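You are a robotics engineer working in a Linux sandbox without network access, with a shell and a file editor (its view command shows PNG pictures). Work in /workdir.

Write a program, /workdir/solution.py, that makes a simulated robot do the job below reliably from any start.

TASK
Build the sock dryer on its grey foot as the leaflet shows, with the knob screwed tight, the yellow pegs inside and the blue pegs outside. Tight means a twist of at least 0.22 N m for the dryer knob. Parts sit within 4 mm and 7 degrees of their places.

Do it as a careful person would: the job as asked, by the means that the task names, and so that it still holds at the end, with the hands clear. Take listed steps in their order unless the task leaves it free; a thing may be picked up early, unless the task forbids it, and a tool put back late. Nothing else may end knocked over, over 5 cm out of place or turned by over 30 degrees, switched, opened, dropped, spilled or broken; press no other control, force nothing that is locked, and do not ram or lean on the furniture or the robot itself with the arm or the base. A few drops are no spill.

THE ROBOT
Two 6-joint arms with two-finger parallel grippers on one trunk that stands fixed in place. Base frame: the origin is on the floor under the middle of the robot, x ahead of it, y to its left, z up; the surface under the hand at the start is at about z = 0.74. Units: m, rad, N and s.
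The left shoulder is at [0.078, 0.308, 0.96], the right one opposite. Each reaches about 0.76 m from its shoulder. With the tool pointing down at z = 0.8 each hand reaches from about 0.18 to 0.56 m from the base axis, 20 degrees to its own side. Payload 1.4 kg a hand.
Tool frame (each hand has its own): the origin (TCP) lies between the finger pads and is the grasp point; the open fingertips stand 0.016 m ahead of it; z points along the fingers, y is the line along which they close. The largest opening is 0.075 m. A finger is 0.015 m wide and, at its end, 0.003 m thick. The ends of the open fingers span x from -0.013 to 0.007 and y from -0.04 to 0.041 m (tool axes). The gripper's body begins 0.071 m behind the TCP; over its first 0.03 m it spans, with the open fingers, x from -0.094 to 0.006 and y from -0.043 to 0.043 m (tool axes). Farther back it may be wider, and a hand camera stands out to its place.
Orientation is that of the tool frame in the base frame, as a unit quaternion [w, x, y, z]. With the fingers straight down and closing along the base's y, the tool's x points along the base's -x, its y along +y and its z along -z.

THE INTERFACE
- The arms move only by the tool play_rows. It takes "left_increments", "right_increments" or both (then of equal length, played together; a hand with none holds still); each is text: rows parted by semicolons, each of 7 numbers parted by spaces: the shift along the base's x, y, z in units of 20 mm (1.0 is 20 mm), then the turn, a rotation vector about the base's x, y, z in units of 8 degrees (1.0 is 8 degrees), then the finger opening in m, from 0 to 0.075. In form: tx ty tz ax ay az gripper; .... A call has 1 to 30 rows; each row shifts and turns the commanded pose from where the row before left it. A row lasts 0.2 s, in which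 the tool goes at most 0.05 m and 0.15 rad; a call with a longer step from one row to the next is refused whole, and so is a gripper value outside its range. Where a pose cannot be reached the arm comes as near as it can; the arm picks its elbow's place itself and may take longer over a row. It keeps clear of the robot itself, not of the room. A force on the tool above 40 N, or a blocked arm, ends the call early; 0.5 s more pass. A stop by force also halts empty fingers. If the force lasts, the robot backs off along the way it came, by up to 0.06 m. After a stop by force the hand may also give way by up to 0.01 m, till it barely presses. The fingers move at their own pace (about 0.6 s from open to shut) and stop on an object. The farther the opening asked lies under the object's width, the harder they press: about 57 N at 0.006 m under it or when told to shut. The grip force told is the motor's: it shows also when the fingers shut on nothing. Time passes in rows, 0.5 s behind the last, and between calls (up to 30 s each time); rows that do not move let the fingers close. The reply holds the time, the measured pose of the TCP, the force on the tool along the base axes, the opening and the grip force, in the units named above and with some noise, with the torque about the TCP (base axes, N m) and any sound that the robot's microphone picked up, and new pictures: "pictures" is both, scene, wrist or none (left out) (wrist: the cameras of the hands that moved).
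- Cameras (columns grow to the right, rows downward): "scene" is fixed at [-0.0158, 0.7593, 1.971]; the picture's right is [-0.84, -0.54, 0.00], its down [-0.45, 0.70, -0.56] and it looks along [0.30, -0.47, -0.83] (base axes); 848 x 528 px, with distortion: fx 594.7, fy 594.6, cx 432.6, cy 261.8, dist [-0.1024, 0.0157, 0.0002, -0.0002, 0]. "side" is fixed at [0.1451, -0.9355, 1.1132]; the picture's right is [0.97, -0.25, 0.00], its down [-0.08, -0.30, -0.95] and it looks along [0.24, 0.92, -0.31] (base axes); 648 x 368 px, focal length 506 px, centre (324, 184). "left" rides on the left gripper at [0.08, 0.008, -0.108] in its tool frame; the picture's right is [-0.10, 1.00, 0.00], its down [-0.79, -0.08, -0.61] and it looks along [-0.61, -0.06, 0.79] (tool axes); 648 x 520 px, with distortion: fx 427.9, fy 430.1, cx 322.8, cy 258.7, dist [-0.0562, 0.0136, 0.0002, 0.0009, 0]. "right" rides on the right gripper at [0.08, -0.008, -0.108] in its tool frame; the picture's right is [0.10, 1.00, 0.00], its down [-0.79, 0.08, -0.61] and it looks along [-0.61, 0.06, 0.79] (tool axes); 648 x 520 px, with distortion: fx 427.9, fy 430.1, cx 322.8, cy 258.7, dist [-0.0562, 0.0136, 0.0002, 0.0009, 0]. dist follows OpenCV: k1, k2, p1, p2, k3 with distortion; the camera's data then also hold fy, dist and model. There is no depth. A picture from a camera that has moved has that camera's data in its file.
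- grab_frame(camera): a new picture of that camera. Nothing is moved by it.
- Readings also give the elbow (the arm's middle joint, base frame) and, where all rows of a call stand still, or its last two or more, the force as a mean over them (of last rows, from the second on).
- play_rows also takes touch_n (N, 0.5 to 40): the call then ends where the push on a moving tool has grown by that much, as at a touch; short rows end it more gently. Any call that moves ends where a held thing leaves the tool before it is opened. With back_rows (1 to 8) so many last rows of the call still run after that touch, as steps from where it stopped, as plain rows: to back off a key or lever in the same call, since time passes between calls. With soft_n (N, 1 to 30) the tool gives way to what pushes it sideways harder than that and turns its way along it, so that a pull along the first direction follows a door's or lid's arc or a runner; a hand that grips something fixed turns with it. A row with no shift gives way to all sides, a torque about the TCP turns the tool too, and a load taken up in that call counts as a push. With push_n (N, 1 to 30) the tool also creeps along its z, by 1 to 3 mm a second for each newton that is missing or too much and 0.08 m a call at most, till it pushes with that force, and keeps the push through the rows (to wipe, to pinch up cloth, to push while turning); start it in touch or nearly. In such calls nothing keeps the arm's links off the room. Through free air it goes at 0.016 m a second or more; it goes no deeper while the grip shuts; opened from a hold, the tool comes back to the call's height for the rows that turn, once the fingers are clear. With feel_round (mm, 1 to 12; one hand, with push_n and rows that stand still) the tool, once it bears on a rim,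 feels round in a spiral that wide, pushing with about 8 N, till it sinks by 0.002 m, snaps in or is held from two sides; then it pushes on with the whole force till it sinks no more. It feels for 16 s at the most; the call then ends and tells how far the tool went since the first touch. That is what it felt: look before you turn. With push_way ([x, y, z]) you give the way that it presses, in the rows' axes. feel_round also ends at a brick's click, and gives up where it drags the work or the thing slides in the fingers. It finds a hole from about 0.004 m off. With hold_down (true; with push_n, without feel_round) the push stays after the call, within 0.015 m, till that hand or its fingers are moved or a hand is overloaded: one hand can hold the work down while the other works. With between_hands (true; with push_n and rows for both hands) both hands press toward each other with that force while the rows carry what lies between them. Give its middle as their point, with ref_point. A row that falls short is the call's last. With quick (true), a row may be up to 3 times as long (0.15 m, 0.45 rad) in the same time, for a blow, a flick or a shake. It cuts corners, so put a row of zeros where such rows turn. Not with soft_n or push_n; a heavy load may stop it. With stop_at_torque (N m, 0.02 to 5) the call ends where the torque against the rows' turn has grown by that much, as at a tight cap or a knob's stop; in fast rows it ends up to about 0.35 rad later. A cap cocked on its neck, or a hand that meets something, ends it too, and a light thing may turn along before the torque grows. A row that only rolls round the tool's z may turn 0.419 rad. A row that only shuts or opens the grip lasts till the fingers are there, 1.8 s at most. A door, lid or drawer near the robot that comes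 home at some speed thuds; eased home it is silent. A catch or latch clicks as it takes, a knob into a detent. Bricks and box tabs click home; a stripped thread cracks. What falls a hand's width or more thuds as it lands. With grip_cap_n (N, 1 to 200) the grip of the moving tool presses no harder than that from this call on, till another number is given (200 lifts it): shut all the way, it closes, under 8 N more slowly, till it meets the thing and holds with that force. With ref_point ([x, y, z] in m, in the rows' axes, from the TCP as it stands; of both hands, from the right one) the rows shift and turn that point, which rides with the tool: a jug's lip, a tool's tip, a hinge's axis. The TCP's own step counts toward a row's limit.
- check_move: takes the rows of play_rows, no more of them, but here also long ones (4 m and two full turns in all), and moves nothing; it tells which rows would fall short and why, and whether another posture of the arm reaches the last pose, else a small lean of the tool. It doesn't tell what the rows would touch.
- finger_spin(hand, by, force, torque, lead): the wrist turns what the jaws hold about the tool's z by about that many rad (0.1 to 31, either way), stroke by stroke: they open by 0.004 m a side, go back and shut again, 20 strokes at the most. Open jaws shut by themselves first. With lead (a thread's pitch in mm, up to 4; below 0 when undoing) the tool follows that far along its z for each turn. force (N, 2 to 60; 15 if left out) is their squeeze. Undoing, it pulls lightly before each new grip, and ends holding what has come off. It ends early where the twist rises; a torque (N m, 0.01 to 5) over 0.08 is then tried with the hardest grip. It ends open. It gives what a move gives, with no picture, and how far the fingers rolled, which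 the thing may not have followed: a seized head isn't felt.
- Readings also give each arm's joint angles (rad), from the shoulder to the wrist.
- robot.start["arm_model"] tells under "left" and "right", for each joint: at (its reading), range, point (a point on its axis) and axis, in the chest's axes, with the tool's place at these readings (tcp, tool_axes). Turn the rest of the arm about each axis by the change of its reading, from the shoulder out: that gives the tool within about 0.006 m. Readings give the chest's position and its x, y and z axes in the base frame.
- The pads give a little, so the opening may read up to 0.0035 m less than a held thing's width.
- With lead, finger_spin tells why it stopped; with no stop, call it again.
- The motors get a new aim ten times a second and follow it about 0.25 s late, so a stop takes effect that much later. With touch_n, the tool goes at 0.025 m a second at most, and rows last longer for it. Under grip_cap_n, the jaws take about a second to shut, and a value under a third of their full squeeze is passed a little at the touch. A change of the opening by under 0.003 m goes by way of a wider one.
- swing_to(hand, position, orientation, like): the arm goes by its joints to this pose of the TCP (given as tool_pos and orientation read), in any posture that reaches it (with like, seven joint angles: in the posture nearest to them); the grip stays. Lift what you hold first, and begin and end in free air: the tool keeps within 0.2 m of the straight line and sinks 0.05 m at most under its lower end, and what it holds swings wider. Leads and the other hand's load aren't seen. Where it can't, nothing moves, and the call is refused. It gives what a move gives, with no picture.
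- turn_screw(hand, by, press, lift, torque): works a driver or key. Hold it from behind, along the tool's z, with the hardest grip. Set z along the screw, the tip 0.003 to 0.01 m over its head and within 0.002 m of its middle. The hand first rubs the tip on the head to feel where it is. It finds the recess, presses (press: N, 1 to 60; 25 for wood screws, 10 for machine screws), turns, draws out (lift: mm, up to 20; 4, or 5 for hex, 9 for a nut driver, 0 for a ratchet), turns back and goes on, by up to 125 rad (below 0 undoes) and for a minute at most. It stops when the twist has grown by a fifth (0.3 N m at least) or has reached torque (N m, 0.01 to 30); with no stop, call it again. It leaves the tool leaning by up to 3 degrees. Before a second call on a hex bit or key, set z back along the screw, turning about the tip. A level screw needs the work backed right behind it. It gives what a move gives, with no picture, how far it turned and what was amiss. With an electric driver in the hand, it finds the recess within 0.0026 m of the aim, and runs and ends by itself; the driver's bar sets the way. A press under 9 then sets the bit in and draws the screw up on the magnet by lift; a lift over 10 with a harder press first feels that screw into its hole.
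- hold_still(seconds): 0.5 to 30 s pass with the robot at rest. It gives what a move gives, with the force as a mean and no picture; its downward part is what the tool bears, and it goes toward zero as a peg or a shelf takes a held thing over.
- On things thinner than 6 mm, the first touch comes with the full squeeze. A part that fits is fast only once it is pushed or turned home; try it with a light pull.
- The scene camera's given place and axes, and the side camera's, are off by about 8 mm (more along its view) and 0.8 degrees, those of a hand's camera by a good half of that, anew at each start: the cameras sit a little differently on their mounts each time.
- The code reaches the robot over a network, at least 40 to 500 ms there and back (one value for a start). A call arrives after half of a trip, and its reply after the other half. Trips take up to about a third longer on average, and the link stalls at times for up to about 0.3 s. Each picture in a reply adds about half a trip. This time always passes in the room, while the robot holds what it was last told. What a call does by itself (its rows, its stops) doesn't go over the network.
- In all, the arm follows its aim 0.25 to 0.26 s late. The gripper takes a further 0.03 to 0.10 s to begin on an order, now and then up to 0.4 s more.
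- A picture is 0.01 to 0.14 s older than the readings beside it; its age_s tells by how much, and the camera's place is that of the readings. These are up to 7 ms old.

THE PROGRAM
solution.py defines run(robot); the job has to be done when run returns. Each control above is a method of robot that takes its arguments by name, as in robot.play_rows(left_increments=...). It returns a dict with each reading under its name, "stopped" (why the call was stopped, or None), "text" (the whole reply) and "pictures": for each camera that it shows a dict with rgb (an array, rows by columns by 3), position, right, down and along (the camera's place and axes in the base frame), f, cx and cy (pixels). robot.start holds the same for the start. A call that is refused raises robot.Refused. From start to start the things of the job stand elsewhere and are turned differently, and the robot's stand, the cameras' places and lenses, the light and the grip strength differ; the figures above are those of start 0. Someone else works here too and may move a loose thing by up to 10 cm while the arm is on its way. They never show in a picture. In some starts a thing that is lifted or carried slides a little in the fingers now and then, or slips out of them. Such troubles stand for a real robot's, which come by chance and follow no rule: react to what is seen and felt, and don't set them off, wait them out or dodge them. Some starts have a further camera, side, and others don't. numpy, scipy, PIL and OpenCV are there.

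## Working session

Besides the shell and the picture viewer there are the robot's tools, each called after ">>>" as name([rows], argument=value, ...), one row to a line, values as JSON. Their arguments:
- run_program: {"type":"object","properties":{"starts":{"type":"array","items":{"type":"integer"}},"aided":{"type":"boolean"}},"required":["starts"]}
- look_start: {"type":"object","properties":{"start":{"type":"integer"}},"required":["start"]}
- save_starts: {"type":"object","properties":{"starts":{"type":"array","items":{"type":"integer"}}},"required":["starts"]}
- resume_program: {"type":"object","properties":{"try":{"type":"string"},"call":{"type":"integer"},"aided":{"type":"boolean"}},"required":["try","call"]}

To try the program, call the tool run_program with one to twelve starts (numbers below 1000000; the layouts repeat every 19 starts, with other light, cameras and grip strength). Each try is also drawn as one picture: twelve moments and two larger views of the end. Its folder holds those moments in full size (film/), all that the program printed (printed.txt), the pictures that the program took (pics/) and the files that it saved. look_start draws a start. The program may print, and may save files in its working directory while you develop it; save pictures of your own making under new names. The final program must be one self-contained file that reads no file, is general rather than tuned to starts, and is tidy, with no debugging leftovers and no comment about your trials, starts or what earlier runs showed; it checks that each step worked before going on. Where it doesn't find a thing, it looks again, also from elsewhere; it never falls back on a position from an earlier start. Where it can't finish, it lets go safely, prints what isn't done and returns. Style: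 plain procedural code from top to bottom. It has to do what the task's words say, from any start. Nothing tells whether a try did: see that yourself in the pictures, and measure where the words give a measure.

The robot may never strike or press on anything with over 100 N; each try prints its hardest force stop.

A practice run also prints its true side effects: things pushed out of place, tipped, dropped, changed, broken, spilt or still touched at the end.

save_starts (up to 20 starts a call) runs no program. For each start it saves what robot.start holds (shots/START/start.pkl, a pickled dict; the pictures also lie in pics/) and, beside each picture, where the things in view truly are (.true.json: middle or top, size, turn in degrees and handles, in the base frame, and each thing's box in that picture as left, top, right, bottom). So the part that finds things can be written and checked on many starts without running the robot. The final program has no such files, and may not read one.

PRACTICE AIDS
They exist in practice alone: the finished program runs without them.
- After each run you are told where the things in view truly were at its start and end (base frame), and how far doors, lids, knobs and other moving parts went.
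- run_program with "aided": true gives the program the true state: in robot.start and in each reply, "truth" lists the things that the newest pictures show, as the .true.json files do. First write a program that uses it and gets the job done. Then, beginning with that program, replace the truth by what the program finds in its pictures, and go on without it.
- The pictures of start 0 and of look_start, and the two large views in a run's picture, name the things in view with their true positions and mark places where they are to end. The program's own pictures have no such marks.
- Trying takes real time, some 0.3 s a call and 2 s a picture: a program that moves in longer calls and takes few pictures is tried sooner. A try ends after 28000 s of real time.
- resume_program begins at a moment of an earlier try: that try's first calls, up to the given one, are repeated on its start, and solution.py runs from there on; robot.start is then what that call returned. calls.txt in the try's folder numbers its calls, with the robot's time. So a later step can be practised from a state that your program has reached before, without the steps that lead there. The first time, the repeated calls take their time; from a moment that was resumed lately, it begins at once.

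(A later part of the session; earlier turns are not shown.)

```bash
cd /workdir && cat src/70_handle.py | sed -n 1,400p
```

```text
# ---------------------------------------------------------------- taking things

LONG = ('arm', 'post', 'yellow', 'blue')
LEANING = [0.006, 0.006, 0.006, 0.08, 0.08, 0.12]
IN_GRIP = [0.003, 0.0007, 0.003, 0.015, 0.1, 0.025]
SLID_IN_GRIP = [0.02, 0.0007, 0.02, 0.015, 0.7, 0.025]
BETWEEN_ARMS = np.repeat([0.004, 0.025], 3)
ARM_YAWS = np.arange(-8, 9, 2) * DEG
# Poses in which a part looks much the same.
TWINS = {kind: [shift(MODELS[kind]['middle'] * [1, 1, 0] + UP * height) @ turn(axis, np.pi)
                @ shift(MODELS[kind]['middle'] * [-1, -1, 0] - UP * height)
                for axis in axes]
         for kind, height, axes in (('arm', 0.005, (0, 1, 2)), ('hub', 0.011, (0,)), ('knob', 0.007, (0,)))}


def observe(pic, name, doubt=FINE, reach=0.008, guess=None):
    model, within = appearance(name)
    return track(pic, model, PARTS[name]['T'] if guess is None else guess, doubt, reach, within,
                 yaws=ARM_YAWS if name in fitted('arm') else (0,))


def look(hand):
    """A new picture; the things at rest in it refine the calibration."""
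    pic = take_picture(hand)
    for name, part in PARTS.items():
        if part['mark'] and name != 'leaflet' and range_to(pic, middle_of(part)) < 0.45:
            model, within = appearance(name)
            if best_views([pic], model, part['T'], within):
                found = observe(pic, name)
                if found['score'] > 0.62 and found['count'] > 40 and found['strain'] < 3:
                    add_sighting(pic, part['mark'], found)
    calibrate(1)
    return place_camera(pic)


def locate_in_fixture(pic, name):
    """Where a peg stands in the stand, or the post in its block."""
    part = PARTS[name]
    found = observe(pic, part['on'])
    if found['match'] > 0.45:
        set_pose(part['on'], found['T'])
    own = track(pic, HEADS.get(part['kind'], part['model']), part['T'], [0.001] * 3 + [0.015] * 3, 0.002,
                [name, part['on']])
    if found['match'] < 0.45 and own['match'] < 0.6:
        note(part['on'], find_again(*appearance(part['on']))[0], [])
        raise Trouble('the %s is not where it was' % part['on'])
    return own['T'] if own['match'] > 0.5 else part['T']


def refit(pic, name, found):
    """A long thing may have slid along itself or come to lean on something; the fit is begun from many poses."""
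    sight, length = unit(middle_of(PARTS[name]) - pic['T'][:3, 3]), turn(2, long_heading(name))[:3, 0]
    other = max((observe(pic, name, LEANING, guess=shift(far * sight + along * length) @ PARTS[name]['T'])
                 for far in (-0.008, 0, 0.008) for along in np.arange(-3, 4) * 0.015), key=lambda f: f['evidence'])
    return other if other['evidence'] > found['evidence'] + 15 and other['match'] > 0.75 else found


def may_have_tipped(pic, name, found):
    """Whether another resting pose suits the picture better."""
    middle, part = middle_of(PARTS[name]), PARTS[name]
    place = shift([*middle[:2], level_at(middle)]) @ turn(2, long_heading(name))
    _, T, fits = identify([pic], part['model'], place, rests_of(part['kind']), leave_out=[name])
    return T is not None and fits[0][1]['score'] > found['score'] + 0.06 and fits[0][1]['evidence'] > found['evidence']


def study(pic, name):
    """Forgets where a thing lies and finds it afresh, beginning with a view of its whole place."""
    whole = picture_of(carry(PARTS[name]['T'], PARTS[name]['model']['edges'][::3, :3]), 0.24, 0.34, [name])
    lose(name)
    known = set(PARTS)
    search([whole, pic], STATE['lost_at'])
    for new in set(PARTS) - known:
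        PARTS[new]['studied'] = True


def locate(pic, name):
    """Where a loose thing lies, from a close picture. If that is in doubt, the thing is found afresh."""
    part = PARTS[name]
    if part['on'] in FIXTURES:
        return locate_in_fixture(pic, name)
    guesses = [part['T'] @ turn(2, yaw * DEG) for yaw in ((0, 22, 45, 68) if name in ('foot', 'hub') else (0,))]
    doubt = FINE if part['mark'] else [0.006] * 3 + [0.1] * 3
    found = max((observe(pic, name, doubt, guess=T) for T in guesses), key=lambda f: f['evidence'])
    if found['score'] < 0.85 and not part['on'] and part['kind'] in LONG:
        found = refit(pic, name, found)
    doubtful = not part.pop('studied', False) and found['score'] < 0.85 and not part['on'] and (
        found['match'] < 0.68 or may_have_tipped(pic, name, found))
    if doubtful or found['score'] < 0.45 and found['match'] < 0.7:
        study(pic, name)
        raise Trouble('the %s is not where it was' % name)
    middle, seen = middle_of(part), inv(pic['T']) @ found['T']
    moved = error_about(middle, found['T'], part['T'])
    if not part['on'] and part['kind'] in LONG and (norm(moved[3:5]) > 4 * DEG or abs(moved[2]) > 0.008):
        part.update(T=found['T'], mark=None)
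    elif not part['on'] and (norm(moved[:3]) > 0.004 or norm(moved[3:]) > 4 * DEG):
        turned = heading(found['T'] @ inv(part['T']))
        note(name, shift(middle + moved[:3] * [1, 1, 0]) @ turn(2, turned) @ shift(-middle) @ part['T'], [(pic, found)])
        calibrate()
    return place_camera(pic)['T'] @ seen


def find_again(model, names, enough=0.5):
    """Finds a thing that stands upright, first where it was and then round about; gives its pose and the picture."""
    before = shift(PARTS[names[0]]['T'][:3, 3]) @ turn(2, heading(PARTS[names[0]]['T']))
    rests = turn(2, np.arange(-42, 45, 6) * DEG)
    for far in (0.3, 0.4, 0.46):
        pic = picture_of(carry(before, model['edges'][::6, :3]), far - 0.08, far, names)
        support, T, _ = identify([pic], model, before, rests, False, names)
        if support <= enough and far > 0.35:
            support, T, _ = max((identify([pic], model, shift(0.06 * way) @ before, rests, True, names)
                                 for way in turns(8)[:, :3, 0]), key=lambda found: found[0])
        if support > enough:
            print('  again', names[0], '%d' % (support * 100), (error_about(before[:3, 3], T, before) * [1e3, 1e3, 1e3, 57, 57, 57]).round(1))  # DEBUG
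            return T, pic
    raise Trouble('cannot see the ' + names[0])


def lose(name):
    STATE['lost_at'] = middle_of(PARTS[name])
    forget(name)


def level_at(point):
    """The height of the table there, or of the dish's floor."""
    dish = PARTS['dish']['T'] if 'dish' in PARTS else shift(UP)
    inside = 0.02 < norm((point - dish[:3, 3])[:2]) < 0.11 and point[2] > dish[2, 3]
    return dish[2, 3] + 0.0032 if inside else TABLE


def long_heading(name):
    axis = PARTS[name]['T'][:3, 0 if PARTS[name]['kind'] in ('arm', 'hub', 'foot', 'knob', 'dish') else 2]
    return np.arctan2(axis[1], axis[0])


def close_on(hand, name, at, grip, width, awkward=False):
    """Goes from the standoff to the pose 'at', shuts the fingers and checks that they have the thing."""
    H = HANDS[hand]
    stopped = slide_to(hand, at @ shift(-UP * 0.016))
    settle(hand, at @ shift(-UP * 0.016), 1.5 * MM, tries=2)
    stopped = stopped or slide_to(hand, at, 0.008, free=False)
    if not stopped and norm((tool(hand) - at)[:3, 3]) < 0.006:
        settle(hand, at, 1.1 * MM, tries=3)
        off = twist(inv(at) @ tool(hand))
        fingers(hand, 0)
        if -0.004 < H['width'] - width < 0.0025 or awkward and 0.006 < H['width'] < max(width + 0.003, 0.022):
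            H.update(holds=name, held_width=H['width'], slips_at=0.004 if awkward else H['width'] - 0.005,
                     grasp=inv(grip @ delta(off * [1, 0, 1, 0, 1, 0])))
            part = PARTS[name]
            if part['state'] == 'loose':
                part['homes'] = [(part['on'], part['T'], None)]
            part.update(state='held', on=None, mark=None)
            take_reading(hand, H['motors'])
            return
    relax(hand, width + 2 * FINGER_GAP)
    slide_to(hand, tool(hand) @ shift(-UP * STANDOFF))
    raise Trouble('could not grip the ' + name)


def set_opening(hand, opening):
    if abs(HANDS[hand]['opening'] - opening) > 0.001:
        fingers(hand, opening)


def take(hand, name, number):
    """Grips a thing at rest with the grip of that number."""
    part, table = PARTS[name], grips(PARTS[name]['kind'])
    grip, width = table['pose'][number], table['width'][number]
    planned = part['T']
    if HANDS[hand]['opening'] > width + 2 * FINGER_GAP:
        set_opening(hand, width + 2 * FINGER_GAP)
    travel(hand, planned @ grip @ shift(-UP * STANDOFF))
    set_opening(hand, width + 2 * FINGER_GAP)
    T = locate(look(hand), name)
    moved = error_about(middle_of(part), T, planned)
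    if norm(moved[:2]) > 0.008 or abs(moved[2]) > 0.012 or norm(moved[3:]) > 9 * DEG:
        print('  moved', (moved * [1e3, 1e3, 1e3, 57, 57, 57]).round())  # DEBUG
        raise Trouble('the %s lies otherwise than thought' % name)
    set_pose(name, T)
    try:
        close_on(hand, name, T @ grip, grip, width, table['cost'][number] >= AWKWARD)
    except Trouble:
        part['failed'] = part['failed'] + 0.5 * (np.abs(table['pose'] - grip).max((1, 2)) < 0.2)
        raise


def take_up(hand, name, number):
    part, on = PARTS[name], PARTS[name]['on']
    take(hand, name, number)
    if 'place' in part:
        draw_out(hand, *part.pop('place'))
    else:
        slide_to(hand, lifted(name, on, tool(hand)), 0.008, free=False)
    if grips(part['kind'])['cost'][number] < AWKWARD:
        see_held(take_picture(hand), True)


def fit_held(pic, hand, may_be_twin):
    """Finds a thing in the fingers, with either camera; it may have slid or swung in them. None if out of sight."""
    H, own = HANDS[hand], pic['hand'] == hand
    gripper, part = pic['tool' if own else 'other_tool'], PARTS[H['holds']]
    model, guess, pad = part['model'], gripper @ H['grasp'], gripper @ shift(UP * 0.008)
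    covers = covers_for(pic, carry(guess, model['middle']), model['size'], [H['holds']], 0)
    if len(outline(pic, model, guess, covers)[0]) < 20:
        return None

    def best_near(T, swings, reach, doubt):
        swung = pad @ turn(1, np.multiply(swings, DEG)) @ inv(pad) @ T
        starts = scan(pic, model, swung, reach + 25 * (not own), covers)
        doubt = np.hypot(doubt, BETWEEN_ARMS * (not own))
        fits = [fit(pic, model, T, pad, doubt, covers, start, (8, 6, 4, 3, 2, 2)) for _, start in starts[:4]]
        return max([*fits, fit(pic, model, T, pad, doubt, covers)], key=lambda f: f['evidence'])

    found = best_near(guess, [0], 8, IN_GRIP)
    if found['match'] < 0.85:
        slid = best_near(guess, range(-45, 46, 5), 50, SLID_IN_GRIP)
        better = slid['evidence'] > found['evidence'] + 4 + 0.05 * found['count'] and slid['lead'] > found['lead'] + 3
        if better and slid['count'] > 15 and advantage(slid, found) > -2:
            found = slid
    rivals = [(T @ twin, [0], 8, IN_GRIP) for twin in TWINS.get(part['kind'], []) * may_be_twin
              for T in (guess, found.get('T', guess))]
    if part['kind'] == 'arm' and found['match'] < 0.7 and may_be_twin:
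        rivals += [(guess @ shift([along, 0, 0]), [-10, -5, 0, 5, 10], 40, SLID_IN_GRIP)
                   for along in (-0.04, -0.02, 0.02, 0.04)]
    for T, *search_range in rivals:
        if gap_to(gripper_balls(inv(T) @ gripper, H['width'] + 0.004), model, EYE) > -0.002:
            rival = best_near(T, *search_range)
            found = rival if rival['lead'] > max(found['lead'], 0) + 9 and advantage(rival, found) > 0 else found
    return found


def see_held(pic, may_be_twin=False):
    """Measures how the thing sits in the fingers of the hand that took the picture."""
    H = HANDS[pic['hand']]
    found = fit_held(pic, pic['hand'], may_be_twin)
    if found is None:
        return NO_FIT
    if found['match'] < 0.4:
        raise Trouble('cannot see the %s in the fingers' % H['holds'])
    change = twist(inv(shift(UP * 0.008)) @ inv(pic['tool']) @ found['T'] @ inv(H['grasp']) @ shift(UP * 0.008)) * [1e3, 1e3, 1e3, 57, 57, 57]  # DEBUG
    if norm(change) > 4: print('  SLID', H['holds'], change.round(), '%d' % (found['match'] * 100))  # DEBUG
    H['grasp'] = inv(pic['tool']) @ found['T']
    PARTS[H['holds']]['T'] = found['T']
    return found


def let_go(hand, state, on=None, back=0.035):
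    """Opens the fingers a little and draws them back."""
    H = HANDS[hand]
    relax(hand)
    PARTS[H['holds']].update(state=state, on=on)
    H.update(holds=None, place=None)
    fingers(hand, H['held_width'] + 0.0095)
    slide_to(hand, tool(hand) @ shift(-UP * back), 0.01)


def revise_grasp(hand, T):
    """Takes over what the other hand saw of a held thing, as far as flat fingers let a thing move."""
    H = HANDS[hand]
    grasps = [H['grasp'] @ twin for twin in [EYE, *TWINS.get(PARTS[H['holds']]['kind'], [])]]
    change, grasp = min(((twist(inv(tool(hand)) @ T @ inv(g)), g) for g in grasps), key=lambda c: norm(c[0][[3, 5]]))
    H['grasp'] = delta(change * [1, 0, 1, 0, 1, 0]) @ grasp


def hand_over(giver, goals):
    """Passes the held thing to the other hand, which grips it so that it can fit it."""
    H, taker = HANDS[giver], OTHER[giver]
    name = H['holds']
    table = grips(PARTS[name]['kind'])
    takes, costs = takers(taker, name, goals)
    number = None
    if len(takes):
        _, number, T = plan_meeting(name, giver, inv(H['grasp']), H['held_width'], takes, costs, 8)
    if number is None:
        put_away(giver)
        raise Trouble('no way to hand the %s over' % name)
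    grip, width = table['pose'][number], table['width'][number]
    travel(giver, T @ inv(H['grasp']))
    if HANDS[taker]['opening'] > width + 2 * FINGER_GAP:
        set_opening(taker, width + 2 * FINGER_GAP)
    see_held(take_picture(giver))
    travel(taker, PARTS[name]['T'] @ grip @ shift(-UP * STANDOFF))
    set_opening(taker, width + 2 * FINGER_GAP)
    found = fit_held(take_picture(taker), giver, True) or NO_FIT
    if found['match'] < 0.5:
        raise Trouble('the %s hand cannot see the %s' % (taker, name))
    at = found['T'] @ grip
    moved = twist(inv(PARTS[name]['T'] @ grip) @ at)
    print('  meet', (moved * [1e3, 1e3, 1e3, 57, 57, 57]).round(), '%d' % (found['match'] * 100))  # DEBUG
    roomy = gap_to_other_hand(taker, gripper_balls(at, width + 2 * FINGER_GAP)) > 0.006
    if norm(moved[:3]) > (0.017 if roomy else 0.011) or norm(moved[3:]) > (8 if roomy else 6) * DEG:
        revise_grasp(giver, found['T'])
        raise Trouble('the %s sits otherwise in the fingers than thought' % name)
    if norm(moved[:2]) > 0.007:
        slide_to(taker, at @ shift(-UP * STANDOFF))
    close_on(taker, name, at, grip, width)
    H['holds'] = None
    fingers(giver, H['held_width'] + 2 * FINGER_GAP)
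    slide_to(giver, tool(giver) @ shift(-UP * STANDOFF))
    see_held(take_picture(taker), True)
    return taker


# ---------------------------------------------------------------- fitting things

FIRST_DOUBT = np.diag(np.array([0.005, 0.005, 0.003, 0.015, 0.015, 0.06]) ** 2)
DRIFT = np.diag(np.repeat([0.0005, 0.003], 3) ** 2)
ARM_PLAY = np.diag(np.array([0.0005, 0.0005, 0.0008, 0.03, 0.03, 0.05]) ** 2)


def spread_at(found, spread, point):
    """The uncertainty of a fit, as shift and turn about the point in base axes."""
    R, arm = found['axes'][:3, :3], point - found['axes'][:3, 3]
    move = np.block([[R, np.cross(R.T, arm).T], [0 * R, R]])
    return move @ spread @ move.T


def tip_of(name):
    return carry(PARTS[name]['T'], FITS[PARTS[name]['kind']][1])


def sight_on(pic, on, change, tip):
    """How far a thing is from where it is thought to be (about the point tip), and the spread of that.
    The hub's arms tell of it too."""
    weights, errors = [], []
    for name in [on] + fitted('arm') * (on == 'hub'):
        aim = observe(pic, name, [0.005, 0.005, 0.002 + 0.002 * (name != on), 0.02, 0.02, 0.06], 0.009,
                      change @ PARTS[name]['T'])
        print('%d n%d' % (aim['match'] * 100, aim['count']), end=' ')  # DEBUG
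        if aim['match'] > 0.55 and aim['count'] > (18 if name == on else 30):
            play = spread_at(dict(axes=PARTS[name]['T']), ARM_PLAY * (name != on), tip)
            weights.append(np.linalg.inv(spread_at(aim, np.linalg.inv(aim['information']), tip) + play))
            errors.append(error_about(tip, inv(change) @ aim['unbiased'], PARTS[name]['T']))
    if not weights:
        return None, None
    spread = np.linalg.inv(sum(weights))
    return spread @ sum(w @ e for w, e in zip(weights, errors)), spread


def align(hand, on, pic):
    """Corrects the pose of the thing 'on' relative to the held one; tells whether the picture shows both."""
    name = HANDS[hand]['holds']
    before = tip_of(name)
    held = see_held(pic) if pic['hand'] == hand else observe(pic, name, [0.004] * 3 + [0.015] * 3, 0.01)
    if held['match'] < 0.5:
        return False
    tip = tip_of(name)
    sight = unit(tip - pic['T'][:3, 3])
    # A picture tells little about distance, unless the thing has plainly slid.
    nearer = sight * (sight @ (tip - before))
    set_pose(on, shift(nearer) @ PARTS[on]['T'])
    STATE['doubt'][:3, :3] += np.outer(sight, sight) * norm(tip - before - 0.5 * nearer) ** 2
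    print('    align', pic['hand'][0], '%d' % (held['match'] * 100), end=' ')  # DEBUG
    error, spread = sight_on(pic, on, held['T'] @ inv(PARTS[name]['T']), tip)
    if error is None:
        return False
    noise = np.diag(np.repeat([0.15 * MM, 0.006], 3) ** 2) + spread + spread_at(held, held['spread'], tip)
    noise[:3, :3] += np.outer(sight, sight) * (3 * MM if name == 'knob' else 1.5 * MM) ** 2
    doubt = STATE['doubt'] + DRIFT
    gain = doubt @ np.linalg.inv(doubt + noise)
    step = gain @ error
    print((step * [1e3, 1e3, 1e3, 57, 57, 57]).round(1))  # DEBUG
    set_pose(on, shift(tip) @ delta(step) @ shift(-tip) @ PARTS[on]['T'])
    STATE.update(doubt=doubt - gain @ doubt, last_sight=unit(sight * [1, 1, 0]))
    return True


def watch(hand, on, mouth):
    """A picture of the place where the held thing goes in, by the other hand and from a new side."""
    name = HANDS[hand]['holds']
    points = np.vstack([carry(PARTS[n]['T'], PARTS[n]['model']['edges'][:, :3]) for n in (name, on)])
    points = points[np.argsort(norm(points - mouth))[:160:2]]
    return picture_of(points, 0.16, 0.28, [name, on],
                      liking=lambda sight: -np.abs(sight @ STATE['last_sight']) - 1.5 * np.abs(sight[:, 2] + 0.6))


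def press(hand, goals, forces, step=0.003):
    """Aims the soft arm through poses that may lie inside what it meets; its load's tip pushes with these forces."""
    tip, path = tip_of(HANDS[hand]['holds']), []
    leads = [lead_for(hand, force, tip) for force in forces]
    for a, b, before, lead in zip([tool(hand), *goals], goals, [0 * leads[0], *leads], leads):
        leg = straight(hand, b, a, step)
        if slack(leg).min() < -0.02:
            raise Trouble('out of reach')
        path += list((leg + np.linspace(before, lead, len(leg)))[1:])
    make_way(hand, path)
    if follow({hand: [*path, path[-1]]}, free=False) == FELL_SHORT and not HANDS[OTHER[hand]]['holds']:
        park(OTHER[hand])


def choose_place(hand):
    """The free place that the hand can best reach with its present grip, or None."""
    H = HANDS[hand]
    kind, grip = PARTS[H['holds']]['kind'], inv(H['grasp'])
    table = grips(kind)
    if not np.isfinite(table['placing'][np.abs(table['pose'] - grip)[:, :3].dot([1, 1, 1, 20]).sum(1).argmin()]):
        return None
    widths = np.array([H['held_width']])
    costs = placing_costs(hand, H['holds'], grip[None], widths, np.zeros(1), goals_for(kind), least=-0.001)[0]
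```

```bash
cd /workdir && cat src/70_handle.py | sed -n 400,745p
```

```text
    costs = placing_costs(hand, H['holds'], grip[None], widths, np.zeros(1), goals_for(kind), least=-0.001)[0]
    return places_for(kind)[costs.argmin()] if np.isfinite(costs.min()) else None


def over_place(hand, on, seat, height, aside=(0, 0), tilt=(0, 0, 0)):
    """The tool's pose when the held thing is this far from its place, and turned about its tip (base axes)."""
    H = HANDS[hand]
    home = PARTS[on]['T'] @ seat
    tip = carry(home, FITS[PARTS[H['holds']]['kind']][1])
    return shift(tip + home[:3, 2] * height) @ delta([*aside[:2], 0, *tilt]) @ shift(-tip) @ home @ inv(H['grasp'])


def off_place(name, on, seat):
    """How far a thing's tip is from its place, in the place's axes."""
    return carry(inv(PARTS[on]['T'] @ seat), tip_of(name)) - FITS[PARTS[name]['kind']][1]


def line_up(hand, on, seat, thorough):
    """Looks at the held thing and its place; the other hand looks too if the holder can't see both, or if asked."""
    depth, tip, _ = FITS[PARTS[HANDS[hand]['holds']]['kind']]
    seen = align(hand, on, take_picture(hand))
    for _ in range(2):
        if thorough or not seen:
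            thorough = False
            seen = align(hand, on, watch(hand, on, carry(PARTS[on]['T'] @ seat, UP * depth + tip))) or seen
    return seen


EDGE_FIRST = dict(dish=-8 * DEG, post=7 * DEG, yellow=10 * DEG, blue=10 * DEG)
FIRST_DEPTH = dict(dish=0.008, post=0.0085, hub=0.009, arm=0.009, knob=0.009, yellow=0.011, blue=0.011)
FALL_HOME = ('dish', 'post', 'hub')


def work(hand, on, seat, steps, pace=0.003):
    """Each step gives the tip's height over its place, its shift aside, its tilt and its push."""
    press(hand, [over_place(hand, on, seat, *step[:3]) for step in steps], [step[3] for step in steps], pace)
    print('   ', (off_place(HANDS[hand]['holds'], on, seat) / MM).round(1), np.round(STATE['reply'][hand + '_ft_force']), end='')  # DEBUG
    return off_place(HANDS[hand]['holds'], on, seat)[2]


def poise(hand, goal):
    """Brings the held thing's tip to rest at the goal."""
    H = HANDS[hand]
    tip = carry(H['grasp'], FITS[PARTS[H['holds']]['kind']][1])
    slide_to(hand, goal, 0.006)
    settle(hand, goal, 0.55 * MM + 0.003 * norm(tip), tip, 4)


def goes_in(hand, on, seat):
    """Aims the held thing a little way into its place; the soft arm gives way if it doesn't go in."""
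    name = HANDS[hand]['holds']
    height = FITS[PARTS[name]['kind']][0] - FIRST_DEPTH[PARTS[name]['kind']]
    if off_place(name, on, seat)[2] > height + 0.0035:
        work(hand, on, seat, [(height, NONE, NONE, NONE)])
    off = off_place(name, on, seat)
    return off[2] < height + 0.0035 and norm(off[:2]) < 0.012


def peck(hand, on, seat):
    """Lowers the held thing straight onto its place; tells whether it goes in."""
    poise(hand, over_place(hand, on, seat, FITS[PARTS[HANDS[hand]['holds']]['kind']][0] + 0.003))
    print('\n  peck', HANDS[hand]['holds'], hand[0], (off_place(HANDS[hand]['holds'], on, seat) / MM).round(1), end='')  # DEBUG
    return goes_in(hand, on, seat)


def draw_in(hand, on, seat, mouth, way):
    """A blunt thing goes in edge first: it is tilted, drawn over the mouth and set upright.
    Tells whether it may have caught."""
    name = HANDS[hand]['holds']
    tilt = EDGE_FIRST[PARTS[name]['kind']] * np.cross(UP, way)
    poise(hand, over_place(hand, on, seat, mouth + 0.003, -0.0045 * way, tilt))
    print('\n  draw', HANDS[hand]['holds'], hand[0], (off_place(HANDS[hand]['holds'], on, seat) / MM).round(1), end='')  # DEBUG
    work(hand, on, seat, [(mouth - 0.001, -0.0045 * way, tilt, -0.6 * UP),
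                          (mouth - 0.001, -0.004 * way, tilt, way - 0.6 * UP),
                          (mouth - 0.002, 0.005 * way, tilt, 2 * way - 0.6 * UP)], 0.0015)
    if PARTS[name]['kind'] in HEADS and norm(off_place(name, on, seat)[:2]) > 0.018:
        return False
    work(hand, on, seat, [(mouth - 0.002, 0.003 * way, tilt, way - 2 * UP),
                          (mouth - 0.004, 0.002 * way, 0.5 * tilt, 0.5 * way - 2.5 * UP),
                          (mouth - 0.006, NONE, NONE, -2.5 * UP)])
    return True


def sway(hand, on, seat, height, down, sideways, tilt, twisting):
    """Bears down on the held thing while pushing and tilting it all round and turning it to and fro."""
    angles = np.linspace(0, 4 * np.pi, 25)
    ways = np.sqrt(np.sin(angles / 4).clip(0))[:, None] * turn(2, angles)[:, :3, 0]
    print('\n  sway', down, end='')  # DEBUG
    tilts = tilt * np.cross(UP, ways) + UP * (twisting * norm(ways) * np.sin(1.5 * angles))[:, None]
    steps = [(height, NONE, turned, sideways * way - down * UP) for turned, way in zip(tilts, ways)]
    return work(hand, on, seat, steps, 0.007)


def enter_place(hand, on, seat, attempt):
    """One attempt to get the held thing's tip into its place."""
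    if peck(hand, on, seat):
        return True
    name = HANDS[hand]['holds']
    kind = PARTS[name]['kind']
    mouth = max(off_place(name, on, seat)[2], FITS[kind][0] - 0.0025)
    if kind in EDGE_FIRST and (kind != 'post' or attempt % 2):
        way = (PARTS[on]['T'] @ seat @ turn(2, np.pi / 2 + attempt * (np.pi if kind in HEADS else 2.4)))[:3, 0]
        if not draw_in(hand, on, seat, mouth, way):
            return False
        if goes_in(hand, on, seat):
            return True
    sway(hand, on, seat, off_place(name, on, seat)[2] - 0.001, 2, 1.1 if kind == 'post' else 1.6, 0, 3 * DEG)
    return goes_in(hand, on, seat)


def beside_slot(pic, name, on, seat):
    """Whether the picture shows a held peg beside its arm, and not in the slot."""
    across = (PARTS[on]['T'] @ seat)[:3, 1]
    arm = max((observe(pic, on, [0.005, 0.005, 0.003, 0.02, 0.02, 0.06], 0.009, shift(across * aside) @ PARTS[on]['T'])
               for aside in (0, -0.008, 0.008)), key=lambda f: f['evidence'])
    return arm['match'] > 0.7 and arm['count'] > 40 and norm((inv(arm['T'] @ seat) @ PARTS[name]['T'])[:2, 3]) > 0.009


def push_home(hand, on, seat):
    """Pushes a thing that has entered its place down and rocks it on where it sticks; tells whether it is home."""
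    name = HANDS[hand]['holds']
    depth = FITS[PARTS[name]['kind']][0]
    set_pose(on, shift((PARTS[on]['T'] @ seat)[:3, :3] @ (off_place(name, on, seat) * [0.7, 0.7, 0])) @ PARTS[on]['T'])
    print('\n  push', end='')  # DEBUG
    height = work(hand, on, seat, [(0, NONE, NONE, -1.5 * UP)], 0.004)
    for force in (3, 3, 4, 4, 6, 8):
        before = height
        if height > 0.0012:
            height = sway(hand, on, seat, max(height - 0.006, -0.001), force, 0.4, 2 * DEG, 1.5 * DEG)
        if height < 0.004 or before - height < 0.001:
            relax(hand)
            pic = take_picture(hand)
            align(hand, on, pic)
            if PARTS[name]['kind'] in HEADS and beside_slot(pic, name, on, seat):
                print('  beside')  # DEBUG
                return False
            *aside, height = off_place(name, on, seat)
            print('  home', (off_place(name, on, seat) / MM).round(1))  # DEBUG
            if height < (0.0045 if name in FALL_HOME else 0.0028):
                return True
            if height > depth - 0.012 and (norm(aside) > 0.004 or force > 3):
                return False
    return name in FALL_HOME and height < 0.012


def put_in(hand, on, seat):
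    """Brings the held thing over its place, lines it up by sight and lowers it till it is home."""
    H = HANDS[hand]
    name = H['holds']
    depth, tip, _ = FITS[PARTS[name]['kind']]
    mouth = carry(seat, UP * depth + tip)
    set_pose(on, shift(carry(PARTS[on]['T'], mouth)) @ turn(2, heading(PARTS[on]['T'])) @ shift(-mouth))
    PARTS[name]['homes'][1:] = [(on, PARTS[on]['T'] @ seat, seat)]
    STATE.update(doubt=FIRST_DOUBT.copy(), last_sight=NONE)
    travel(hand, over_place(hand, on, seat, depth + HOVER))
    if name == 'dish':
        see_held(take_picture(hand))
    elif not line_up(hand, on, seat, False):
        find_dryer()
        raise Trouble('the place of the %s is not where it was' % name)
    H['place'], free_sag = (on, seat), H['sag']
    for attempt in range(5):
        if slack(joints_for(hand, over_place(hand, on, seat, depth + 0.005))) < 0.04:
            raise Trouble('the %s has shifted in the fingers' % name)
        if name != 'dish':
            slide_to(hand, over_place(hand, on, seat, depth + 0.005), 0.006)
            line_up(hand, on, seat, name in ('post', 'knob') or attempt > 0)
        if name == 'knob':
            home = catch_thread(hand, on, seat, attempt)
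        else:
            home = enter_place(hand, on, seat, attempt) and push_home(hand, on, seat)
        if home:
            return
        H['sag'] = free_sag
        draw_out(hand, on, seat)
    H['place'] = None
    find_dryer()
    raise Trouble('the %s does not go in' % name)


def draw_out(hand, on, seat):
    """Lifts the held thing clear of its place; it is rocked meanwhile, so that it doesn't take the dryer along."""
    name = HANDS[hand]['holds']
    depth = FITS[PARTS[name]['kind']][0]
    for _ in range(4):
        height = off_place(name, on, seat)[2]
        if height < depth + 0.004:
            heights = np.linspace(height, depth + 0.009, int((depth + 0.009 - height) / 0.002) + 2)[1:]
            print('\n  out', end='')  # DEBUG
            work(hand, on, seat, [(h, NONE, 1.5 * DEG * (h < depth) * turn(2, k)[:3, 0], NONE)
                                  for k, h in enumerate(heights)], 0.007)


def seen_height(pic, name):
    """How far over its place the picture puts a fitted thing; infinite if it doesn't show both."""
    part = PARTS[name]
    on, seat = part['place']
    under = observe(pic, on, [0.004] * 3 + [0.02, 0.02, 0.05])
    if under['match'] < 0.55 or under['count'] < 18:
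        print('    check', name, 'unseen')  # DEBUG
        return np.inf
    place = under['T'] @ seat
    play = 0.05 if part['kind'] == 'arm' else 0.02
    found = track(pic, part['model'], place, [0.0007, 0.0007, 0.006, play, play, 0.05], 0.006, [name], place[:3, 3])
    print('    check', name, '%d %d' % (under['match'] * 100, found['match'] * 100), (error_about(place[:3, 3], found['T'], place)[:3] * 1e3).round(1))  # DEBUG
    return (inv(place) @ found['T'])[2, 3] if found['match'] + found['score'] > 1 else np.inf


def lowest_seen(pic, name, enough):
    """The least height over its place that pictures give for a fitted thing.
    It looks from new sides till that is low enough."""
    names = [name, PARTS[name]['on']]
    points = np.vstack([carry(PARTS[n]['T'], PARTS[n]['model']['edges'][::5, :3]) for n in names])
    far = 0.4 if name in FALL_HOME else 0.3
    height = seen_height(pic, name)
    for _ in range(3):
        if height > enough:
            last = unit((middle_of(PARTS[name]) - pic['T'][:3, 3]) * [1, 1, 0])
            pic = picture_of(points, far - 0.1, far, names,
                             liking=lambda sight: -np.abs(sight[:, 2] + 0.6) - 0.6 * np.abs(sight @ last))
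            height = min(height, seen_height(pic, name))
    return height


def with_fitted(name):
    """The drawing of a thing with all that is fitted on it, and their names."""
    others = [(*with_fitted(other), part['place'][1])
              for other, part in PARTS.items() if part['state'] == 'fitted' and part['on'] == name]
    model = HEADS.get(PARTS[name]['kind'], PARTS[name]['model'])
    return joined(model, [(other, seat) for other, _,
                          seat in others]), [name] + [n for _, names, _ in others for n in names]


def find_dryer():
    """Finds the dryer anew by its uppermost parts; gives the picture. Each arm has some play of its own."""
    root = 'hub' if fitted('hub') else 'post' if fitted('post') else 'foot'
    model, names = with_fitted(root)
    T, pic = find_again(model, names, 0.5 - 0.04 * len(fitted('arm')))
    before = shift(PARTS[root]['T'][:3, 3]) @ turn(2, heading(PARTS[root]['T']))
    # A flat view doesn't show how the socket is turned.
    if root == 'foot' and unit(carry(T, UP * 0.05) - pic['T'][:3, 3])[2] > -0.5:
        T = T @ turn(2, heading(before) - heading(T))
    if norm((T - before)[:2, 3]) > 0.008 or root == 'foot':
        note('foot', T @ inv(before) @ PARTS['foot']['T'], [])
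    set_pose(root, T)
    for name in names[1:]:
        on, seat = PARTS[name]['place']
        set_pose(name, PARTS[on]['T'] @ seat)
    for name in fitted('arm'):
        found = track(pic, with_fitted(name)[0], PARTS[name]['T'], [0.005] * 3 + [0.03, 0.03, 0.06], 0.008, names)
        if found['match'] > 0.55:
            set_pose(name, PARTS[name]['T'] @ turn(2, heading(inv(PARTS[name]['T']) @ found['T'])))
    return pic


# ---------------------------------------------------------------- the knob

TIGHT = 0.45   # as the motors read it: the 0.22 N m that is asked for, the joints' own friction and a reserve


def round_the_stud(hand, axis, grip, angles, height):
    """Joint angles with which the leaning hand goes clockwise round the stud."""
    return joints_for(hand, axis @ shift(UP * height) @ turn(2, -np.asarray(angles)) @ grip)


def catch_thread(hand, on, seat, attempt):
    """Sets the knob on the stud and gives it its first stroke; tells whether it then sits there."""
    H = HANDS[hand]
    park(OTHER[hand])
    away = unit((tip_of('knob') - carry(tool(hand), H['mount'][:3, 3])) * [1, 1, 0])
    set_pose(on, shift(away * (0, 0, -2, 2, 0)[attempt] * MM) @ PARTS[on]['T'])
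    peck(hand, on, seat)
    follow({hand: round_the_stud(hand, PARTS[on]['T'] @ seat, inv(H['grasp']),
                                 np.linspace(0, STROKE, 24)[[*range(1, 24), 23]], 0)}, free=False)
    relax(hand)
    STATE['doubt'] = FIRST_DOUBT.copy()
    seen = line_up(hand, on, seat, False)
    if 0.002 < norm(off_place('knob', on, seat)[:2]) < 0.006:
        align(hand, on, watch(hand, on, tip_of('knob')))
    off = off_place('knob', on, seat)
    print('  thread', (off / MM).round(1))  # DEBUG
    return seen and norm(off[:2]) < 0.003 and off[2] < 0.011


def twist_on_knob(hand, axis):
    """The twist against turning clockwise that the motors read."""
    reply = STATE['reply']
    return (reply[hand + '_torque']
            + np.cross(tool(hand)[:3, 3] - axis[:3, 3], reply[hand + '_ft_force'])) @ axis[:3, 2]


def lean_on_knob(hand, axis, grip):
    """Leads the soft wrist farther and farther round till the twist is reached; gives the twist."""
    for lead in np.arange(0.06, 0.21, 0.015):
        turned = -heading(inv(axis) @ tool(hand) @ inv(grip))
        follow({hand: round_the_stud(hand, axis, grip, [turned + lead] * 3, -0.002)}, free=False)
        print('  lead %.2f %.1f %.2f' % (lead, turned / DEG, twist_on_knob(hand, axis)), STATE['reply'][hand + '_torque'], STATE['reply'][hand + '_ft_force'])  # DEBUG
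        if twist_on_knob(hand, axis) > TIGHT:
            break
    return twist_on_knob(hand, axis)


def tighten():
    """Turns the knob down stroke by stroke till it holds the twist."""
    table, knob = grips('knob'), PARTS['knob']
    some = np.nonzero(np.isfinite(table['placing']))[0]
    costs = {hand: placing_costs(hand, 'knob', table['pose'][some], table['width'][some] + 0.006,
                                 (table['cost'] + table['placing'])[some],
                                 [knob['T']])[:, 0] for hand in SIDE}
    hand = min(SIDE, key=lambda h: costs[h].min() + 0.5 * parked(h))
    if not np.isfinite(costs[hand].min()):
        raise Trouble('cannot reach the knob')
    grip, opening = table['pose'][some[costs[hand].argmin()]], table['width'][0] + 0.014
    park(OTHER[hand])
    set_opening(hand, opening)
    travel(hand, knob['T'] @ grip @ shift(-UP * STANDOFF))
    found = observe(take_picture(hand), 'hub', [0.004] * 3 + [0.015, 0.015, 0.06])
    if found['match'] < 0.5:
        find_dryer()
        raise Trouble('cannot see the hub')
    set_pose('hub', shift(found['T'][:3, 3]) @ turn(2, heading(found['T'])))
    axis, twists = knob['T'], [0]
    slide_to(hand, axis @ shift(UP * 0.003) @ grip, free=False)
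    for _ in range(30):
        fingers(hand, 0)
        if HANDS[hand]['width'] < 0.033:
            lose('knob')
            raise Trouble('the knob has left the stud')
        path = round_the_stud(hand, axis, grip, np.linspace(0, STROKE, 22)[[*range(1, 22), 21]], -0.003)
        if follow({hand: path}, free=False, stop_at_torque=0.3):
            twists.append(lean_on_knob(hand, axis, grip))
        turned = -heading(inv(axis) @ tool(hand) @ inv(grip))
        print('  stroke %d %.2f' % (turned / DEG, twist_on_knob(hand, axis)), ((inv(axis) @ tool(hand) @ inv(grip))[:3, 3] / MM).round(1), HANDS[hand]['width'])  # DEBUG
        relax(hand, opening)
        if twists[-1] > TIGHT or sum(t > 0.75 * TIGHT for t in twists) >= 3:
            break
        follow({hand: paced(hand, round_the_stud(hand, axis, grip, np.linspace(turned, 0, 12), 0.002))})
    slide_to(hand, tool(hand) @ shift(-UP * STANDOFF))
    height = lowest_seen(take_picture(hand), 'knob', 0.0035)
    find_dryer()
    if max(twists) < 0.75 * TIGHT and 0.006 < height < np.inf:
        knob.update(state='loose', T=knob['T'] @ shift(UP * height))
        raise Trouble('the knob has not caught the thread')
    if max(twists) < 0.75 * TIGHT or height > 0.0035:
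        raise Trouble('the knob is not tight yet')
    knob['twist'] = max(twists)
```

```bash
cd /workdir && cat du.py ov.py | head -150; grep -n "" runs/024_start103/log.txt | sed -n 1,140p | cut -c1-170
```

```text
from core import *
STAND_PEGS=['yellow','yellow','blue','blue','blue','blue','yellow','yellow']
import core,pickle,os,time
np.set_printoptions(precision=2,suppress=True,linewidth=200)
if os.path.exists('/workdir/v/a.png'): os.remove('/workdir/v/a.png')
def rows(*R,out='v/a.png'):
    R=[np.hstack([np.pad(x,((0,max(y.shape[0] for y in r)-x.shape[0]),(0,0),(0,0))) for x in r]) for r in R];W=max(r.shape[1] for r in R)
    cv2.imwrite(out,np.vstack([np.pad(x,((0,0),(0,W-x.shape[1]),(0,0))) for x in R]))
def draw(p,items,sc=1,crop=None,text=''):
    im=cv2.resize((255*(p['rgb'][...,::-1]/255.)**0.75).astype(np.uint8),None,fx=sc,fy=sc,interpolation=cv2.INTER_CUBIC if sc>=1 else cv2.INTER_AREA);U=[]
    for m,T,cov in items:
        i,X,uv,nn,cr=outline(p,m,T,cov);U+=list(uv)
        for u,c in zip(uv,cr): cv2.circle(im,tuple((((u+.5)*sc-.5)*16).astype(int)),12,(0,200,255) if c else (0,0,255),-1,cv2.LINE_AA,4)
    if crop:
        c=((np.min(U,0)+np.max(U,0))/2*sc).astype(int) if U else np.array(im.shape[1::-1])//2
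        im=np.pad(im,((crop[1],)*2,(crop[0],)*2,(0,0)))[c[1]:c[1]+2*crop[1],c[0]:c[0]+2*crop[0]]
    im=im[::-1,::-1].copy();cv2.putText(im,text,(4,14),0,.5,(0,255,255),1);return im
class Fake: pass
def load_survey(s,run='009'):
    log=pickle.load(open(f'runs/{run}_start{s}/log.pkl','rb'));r=Fake();r.start=log[0];set_up(r)
    P=[take_picture(h,p) for r in log for h,p in r['pictures'].items() if h in SIDE]
    for p in P: p['other_tool']=shift([0,0,3])
    for h in SIDE:
        Ph=[p for p in P if p['hand']==h];learn_table_colour(h,Ph);learn_mount(h,Ph[:4])
    for p in P: place_camera(p)
    return P,log[0]['truth']
def truth_poses(t):
    """candidate poses for a truth entry"""
    n=t['name'].split();k=n[-1] if n[-1]!='peg' else n[0];B=shift(t['centre'])@turn(2,t['yaw']*DEG)
    mid=dict(foot=.026,dish=.013,post=.107,hub=.011,knob=.009,yellow=-.02,blue=-.02)
    if k!='arm': return k,[B@shift(-UP*mid[k])]
    o=shift([-.0475,0,.005])
    if t['tilt']>60: return k,[B@turn(0,s*np.pi/2)@o for s in(1,-1)]
    return k,[B@turn(1,t['tilt']*DEG)@o]
STARTS=(19,23,24,26,28,30,33,36)
def restore(D):
    P,H,A=D;HANDS.update(H);PARTS.clear();PARTS.update(A);return P
def fitdims(fn,par,free,views,spans=(8,6,4,3,3,2,2,2),sd=3.):
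    """views: list of dict(pic,T,doubt,cov); each view has own pose with prior about T"""
    par=dict(par);p0=dict(par)
    for v in views: v['x']=np.zeros(6)
    for span in spans:
        m=fn(**par);ms=[fn(**dict(par,**{k:par[k]+1e-3})) for k in free];H=np.eye(len(free))/sd**2;g=-np.array([par[k]-p0[k] for k in free])/sd**2;keep=[];res=[]
        for v in views:
            A=v.get('axes',shift(carry(v['T'],m['middle'])));pose=lambda x:A@delta(x)@inv(A)@v['T'];p=v['pic'];T=pose(v['x']);v['fit']=T
            r,X,uv,nn,cr=outline(p,m,T,v['cov'])
            if len(r)<12: continue
            off,tr,ins=nearest_edges(p,uv,nn,m['edges'][r,14].astype(int),cr,span);w=.5*tr*np.where(cr,.35,1)*(.4+.6*ins)/(1+(off/(.35*span))**2);res+=list(np.abs(off))
            Jp=np.array([((project(p,carry(inv(p['T'])@pose(v['x']+e),X))-uv)*nn).sum(1)/1e-6 for e in np.eye(6)*1e-6]).T;Jd=np.zeros((len(r),len(free)))
            for j,mj in enumerate(ms):
                r2,X2,uv2,_,_=outline(p,mj,T,v['cov']);_,a,b=np.intersect1d(r,r2,return_indices=True);Jd[a,j]=np.clip(((uv2[b]-uv[a])*nn[a]).sum(1)/1e-3,-9,9)
            pr=np.diag(np.array(v['doubt'])**-2.);Hp=np.linalg.inv(Jp.T@(Jp*w[:,None])+pr);gp=Jp.T@(w*off)-pr@v['x'];B=Jp.T@(Jd*w[:,None])
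            H+=Jd.T@(Jd*w[:,None])-B.T@Hp@B;g+=Jd.T@(w*off)-B.T@Hp@gp;keep.append((v,Hp,gp,B))
        d=np.linalg.solve(H,g)
        for j,k in enumerate(free): par[k]+=d[j]
        for v,Hp,gp,B in keep: v['x']=v['x']+Hp@(gp-B@d)
    print({k:round(float(v),2) for k,v in par.items()},'sd',np.sqrt(np.diag(np.linalg.inv(H))),'res %.2f'%np.median(res),len(keep))
    return par

def compare(truth):
    out=[]
    for t in truth:
        if 'peg' in t['name']: continue
        k,Ts=truth_poses(t);C=[(norm(error_about(middle_of(p),p['T'],T)[:3]),n,T) for n,p in PARTS.items() if p['kind']==k for T in Ts]
        if not C: out.append(k+':MISSING');continue
        C=[(d+.02*norm(twist(inv(T)@PARTS[n]['T'])[3:])*(k=='arm'),d,n,T) for d,n,T in C];_,d,n,T=min(C,key=lambda c:c[0]);r=twist(inv(T)@PARTS[n]['T'])[3:]
        a=norm(r) if k=='arm' else 0 if k=='dish' else abs(wrap(heading(PARTS[n]['T'])-heading(T),np.pi/2))
        out.append('%s:%.0f/%.0f%s'%(n,d*1000,a/DEG,'!!' if d>.013 or a>5*DEG else ''))
    return ' '.join(out)
import json
def layout(s):
    r=Fake();r.start=pickle.load(open(f'shots/{s}/start.pkl','rb'));set_up(r);seen={}
    for f in('scene','side','left','right'):
        f=f'shots/{s}/pics/000_{f}.true.json'
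        if os.path.exists(f):
            for t in json.load(open(f))['things']: seen[tuple(t['centre'])]=t
    pegs=[t for t in seen.values() if 'peg' in t['name']];c=np.mean([t['centre'] for t in pegs],0);n=0
    assert len(pegs)==8,(s,len(pegs))
    S=shift([c[0],c[1],TABLE])@turn(2,pegs[0]['yaw']*DEG);add_part('stand','stand',S)
    for k,(col,T) in enumerate(zip(STAND_PEGS,STAND_PLACES)): add_part(col+str(k),col,S@T,on='stand')
    for t in seen.values():
        if 'peg' in t['name']: continue
        k,Ts=truth_poses(t);name=k+str(n)*(k=='arm');n+=k=='arm';add_part(name,k,Ts[(s+n)%len(Ts)])
        if k=='post': add_part('block','block',Ts[0]@inv(POST_IN_BLOCK));PARTS['post']['on']='block'
    for h in SIDE: take_reading(h,joints(h,HOME[h]))
def seat_now(name,goal):
    on,seat=places_for(PARTS[name]['kind'])[goal];PARTS[name].update(T=PARTS[on]['T']@seat,on=on,state='fitted')
import glob,re
from PIL import Image
def load_cp(run,n):
    d=glob.glob('/workdir/runs/'+run+'*')[0];c=max(k for k in (int(os.path.basename(f)[2:-4]) for f in glob.glob(d+'/cp*.pkl')) if k<=n)
    k,_,S,H,A=pickle.load(open(f'{d}/cp{c}.pkl','rb'));STATE.update(S);HANDS.update(H);PARTS.clear();PARTS.update({n:dict(p,model=MODELS[p['kind']]) for n,p in A.items()});return d
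def load_call(run,n,cp=True):
    d=load_cp(run,n) if cp else glob.glob('/workdir/runs/'+run+'*')[0];L={int(l.split()[0]):l for l in open(d+'/texts.txt')}
    l=L[max(k for k in L if k<=n and 'tool_pos' in L[k])];r={}
    for f in l.split(' | '):
        m=re.search(r'((left|right)_[a-z_ ]+): (.*)',f)
        if m:
            try: r[m[1]]=eval(m[3])
            except: pass
    take_reply(r);h=re.search("'camera': '(\\w+)'",L[n])[1];off=min(L)-1
    G=[k for k in L if 'grab_frame' in L[k]];f=sorted(glob.glob(f'{d}/pics/*.png'),key=lambda f:int(os.path.basename(f).split('_')[0]))[G.index(n)-len(G)];p=json.load(open(f[:-3]+'json'));p['rgb']=np.array(Image.open(f))[...,:3]
    return take_picture(h,p)
def load_shot(run,n,restore=True):
    """picture n of a run with the state at that time, and its best fits"""
    d=glob.glob('/workdir/runs/'+run+'*')[0];D=pickle.load(open(f'{d}/f{n:04d}.pkl','rb'))
    if restore:
        load_cp(run,max(n,15));H,A=D['snap']
        for h in SIDE: HANDS[h].update(H[h])
        PARTS.clear();PARTS.update({k:dict(p,model=MODELS[p['kind']]) for k,p in A.items()})
    G=[int(l.split()[0]) for l in open(d+'/texts.txt') if ' grab_frame ' in l[:20]]
    f=sorted(glob.glob(f'{d}/pics/*.png'),key=lambda f:int(os.path.basename(f).split('_')[0]))[G.index(n)-len(G)]
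    return dict(D['pic'],rgb=np.array(Image.open(f))[...,:3]),D['fits']
def load_pic(d,n,width=None):
    f=glob.glob(f'{d}/pics/{n:03d}_[lr]*.png') if isinstance(n,int) else [f'{d}/pics/{n}.png'];f=f[0];h='left' if 'left' in os.path.basename(f) else 'right'
    p=json.load(open(f[:-3]+'json'));p['rgb']=np.array(Image.open(f))[...,:3]
    HANDS[h]['width']=OPEN if width is None else width
    p=take_picture(h,p);p['other_tool']=shift([0,0,3]);return p
def survey_pics(run):
    d=glob.glob('/workdir/runs/'+run+'*')[0];r=Fake();r.start=pickle.load(open('shots/0/start.pkl','rb'));set_up(r)
    N=sorted((int(os.path.basename(f).split('_')[0]),os.path.basename(f)[:-4]) for f in glob.glob(d+'/pics/*_[lr]*.png'))[:12]
    P=[load_pic(d,n) for _,n in N]
    for a,b in zip(P[::2],P[1::2]): a['other_tool'],b['other_tool']=b['tool'],a['tool']
    for h in SIDE:
        Ph=[p for p in P if p['hand']==h];learn_table_colour(h,Ph);learn_mount(h,Ph[:4]);HANDS[h]['lens']=Ph[0]
    for p in P: place_camera(p)
    return d,P
"""ov.py run n1 n2 ... [-s scale] [-c x0,y0,x1,y1] [-w cols]: contact sheet of overlays"""
import sys,cv2,numpy as np,glob,os
a=sys.argv[1:];o=dict(s='0.5',c='0,0,1296,1040',w='2')
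for k in 'scw':
    if '-'+k in a: i=a.index('-'+k);o[k]=a[i+1];del a[i:i+2]
d=glob.glob('/workdir/runs/'+a[0]+'*')[0];F=sorted(glob.glob(d+'/o*.jpg'));N=[int(os.path.basename(f)[1:5]) for f in F];sel=[]
for t in a[1:]:
    lo,hi=(t.split('-')*2)[:2];sel+=[f for f,n in zip(F,N) if int(lo)<=n<=int(hi)]
x0,y0,x1,y1=map(int,o['c'].split(','));s=float(o['s']);w=int(o['w']);I=[]
for f in sel:
    im=cv2.imread(f);c=im[y0:y1,x0:x1].copy();c[:36,:min(700,x1-x0)]=im[:36,:min(700,x1-x0)];I.append(cv2.resize(c,None,fx=s,fy=s,interpolation=cv2.INTER_AREA))
I+=[I[0]*0]*(-len(I)%w);cv2.imwrite('/workdir/v/a.png',np.vstack([np.hstack(I[k:k+w]) for k in range(0,len(I),w)]));print([os.path.basename(f) for f in sel])
1:== step the foot call 15 pics 12 cpu 44
2:aside arm2 right 0.6
3:aside arm3 left 0.9
4:== step dish 1 call 79 pics 20 cpu 55
5:take dish left 0.3
6:
7:  peck dish l [ 0.7 -0.8 37.7]    [ 1.6 -1.8 35.3] [ 2. -2.  8.]
8:  draw dish l [ 0.1 -3.8 37. ]    [-0.2  2.7 32.6] [-1. -5. -1.]    [ 0.2  0.5 22.1] [ 3. -5. -3.]
9:  push    [0.2 0.6 2. ] [ 1. -0.  2.]
10:  sway 3    [ 0.4 -0.1  1.4] [ 2. -4.  2.]    align l 76 81 n41 [ 0.4 -0.   1.3  0.1 -0.1  0.4]
11:  home [0.3 0.5 0.4]
12:    check dish 84 77 [ 0.3 -0.1 -1.2]
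13:== step post 1 call 112 pics 25 cpu 60
14:take post left 0.3
15:    align l 81 0 n0     align r 88 79 n35 [-6.6 -2.5  0.5 -0.1  0.2 -0.5]
16:    align l 84 0 n0     align r 81 59 n29 [-0.6  0.5 -1.   0.1  0.   0.1]
17:
18:  peck post l [ 0.1 -0.9 39. ]    [ 0.9 -0.8 35.5] [ 1. -2.  8.]
19:  sway 2    [ 1.7  2.8 35.2] [-2.  3. -0.]    [ 1.7  2.  35. ] [1. 0. 5.]
20:  out    [ 0.7  1.4 43.2] [-0.  0.  0.]    align l 80 0 n0     align r 85 75 n39 [ 0.  -0.2 -0.8 -0.   0.  -0.1]
21:
22:  peck post l [ 0.2  0.5 38.4]    [ 0.9  0.5 35.7] [-0. -1.  7.]
23:  draw post l [ 1.8  3.6 37.7]    [-4.7 -1.8 35.4] [1. 3. 1.]    [-1.2  1.4 24.2] [ 3. -4.  1.]
24:  push    [ 1.5 -0.2 17. ] [-0. -1. 13.]
25:  sway 3    [1.1 2.4 4. ] [ 3. -2.  1.]    align l 90 0 n0   home [1.1 2.5 3.2]
26:    check post unseen
27:    check post unseen
28:    check post unseen
29:    check post unseen
30:trying again: cannot see the foot
31:  @170
32:trying again: no post at hand
33:  @186
34:trying again: no way to move the post
35:  @188
36:trying again: no way to move the post
37:  @188
38:trying again: no way to move the post
39:  @188
40:trying again: no way to move the post
41:  @188
42:trying again: no way to move the post
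43:  @188
44:trying again: no way to move the post
45:  @188
46:trying again: no way to move the post
47:  @188
48:trying again: no way to move the post
49:  @188
50:trying again: no way to move the post
51:  @188
52:trying again: no way to move the post
53:  @188
54:trying again: no way to move the post
55:  @188
56:trying again: no way to move the post
57:  @188
58:trying again: no way to move the post
59:  @188
60:trying again: no way to move the post
61:  @188
62:trying again: no way to move the post
63:  @188
64:trying again: no way to move the post
65:  @188
66:trying again: no way to move the post
67:  @188
68:trying again: no way to move the post
69:  @188
70:Not done: post 1, hub 1, arm 1, arm 2, arm 3, arm 4, knob 1, tightening the knob, yellow 1, yellow 2, yellow 3, yellow 4, blue 1, blue 2, blue 3, blue 4, the last look
71:step post 1 calls 188 cpu 124 troubles 20
```

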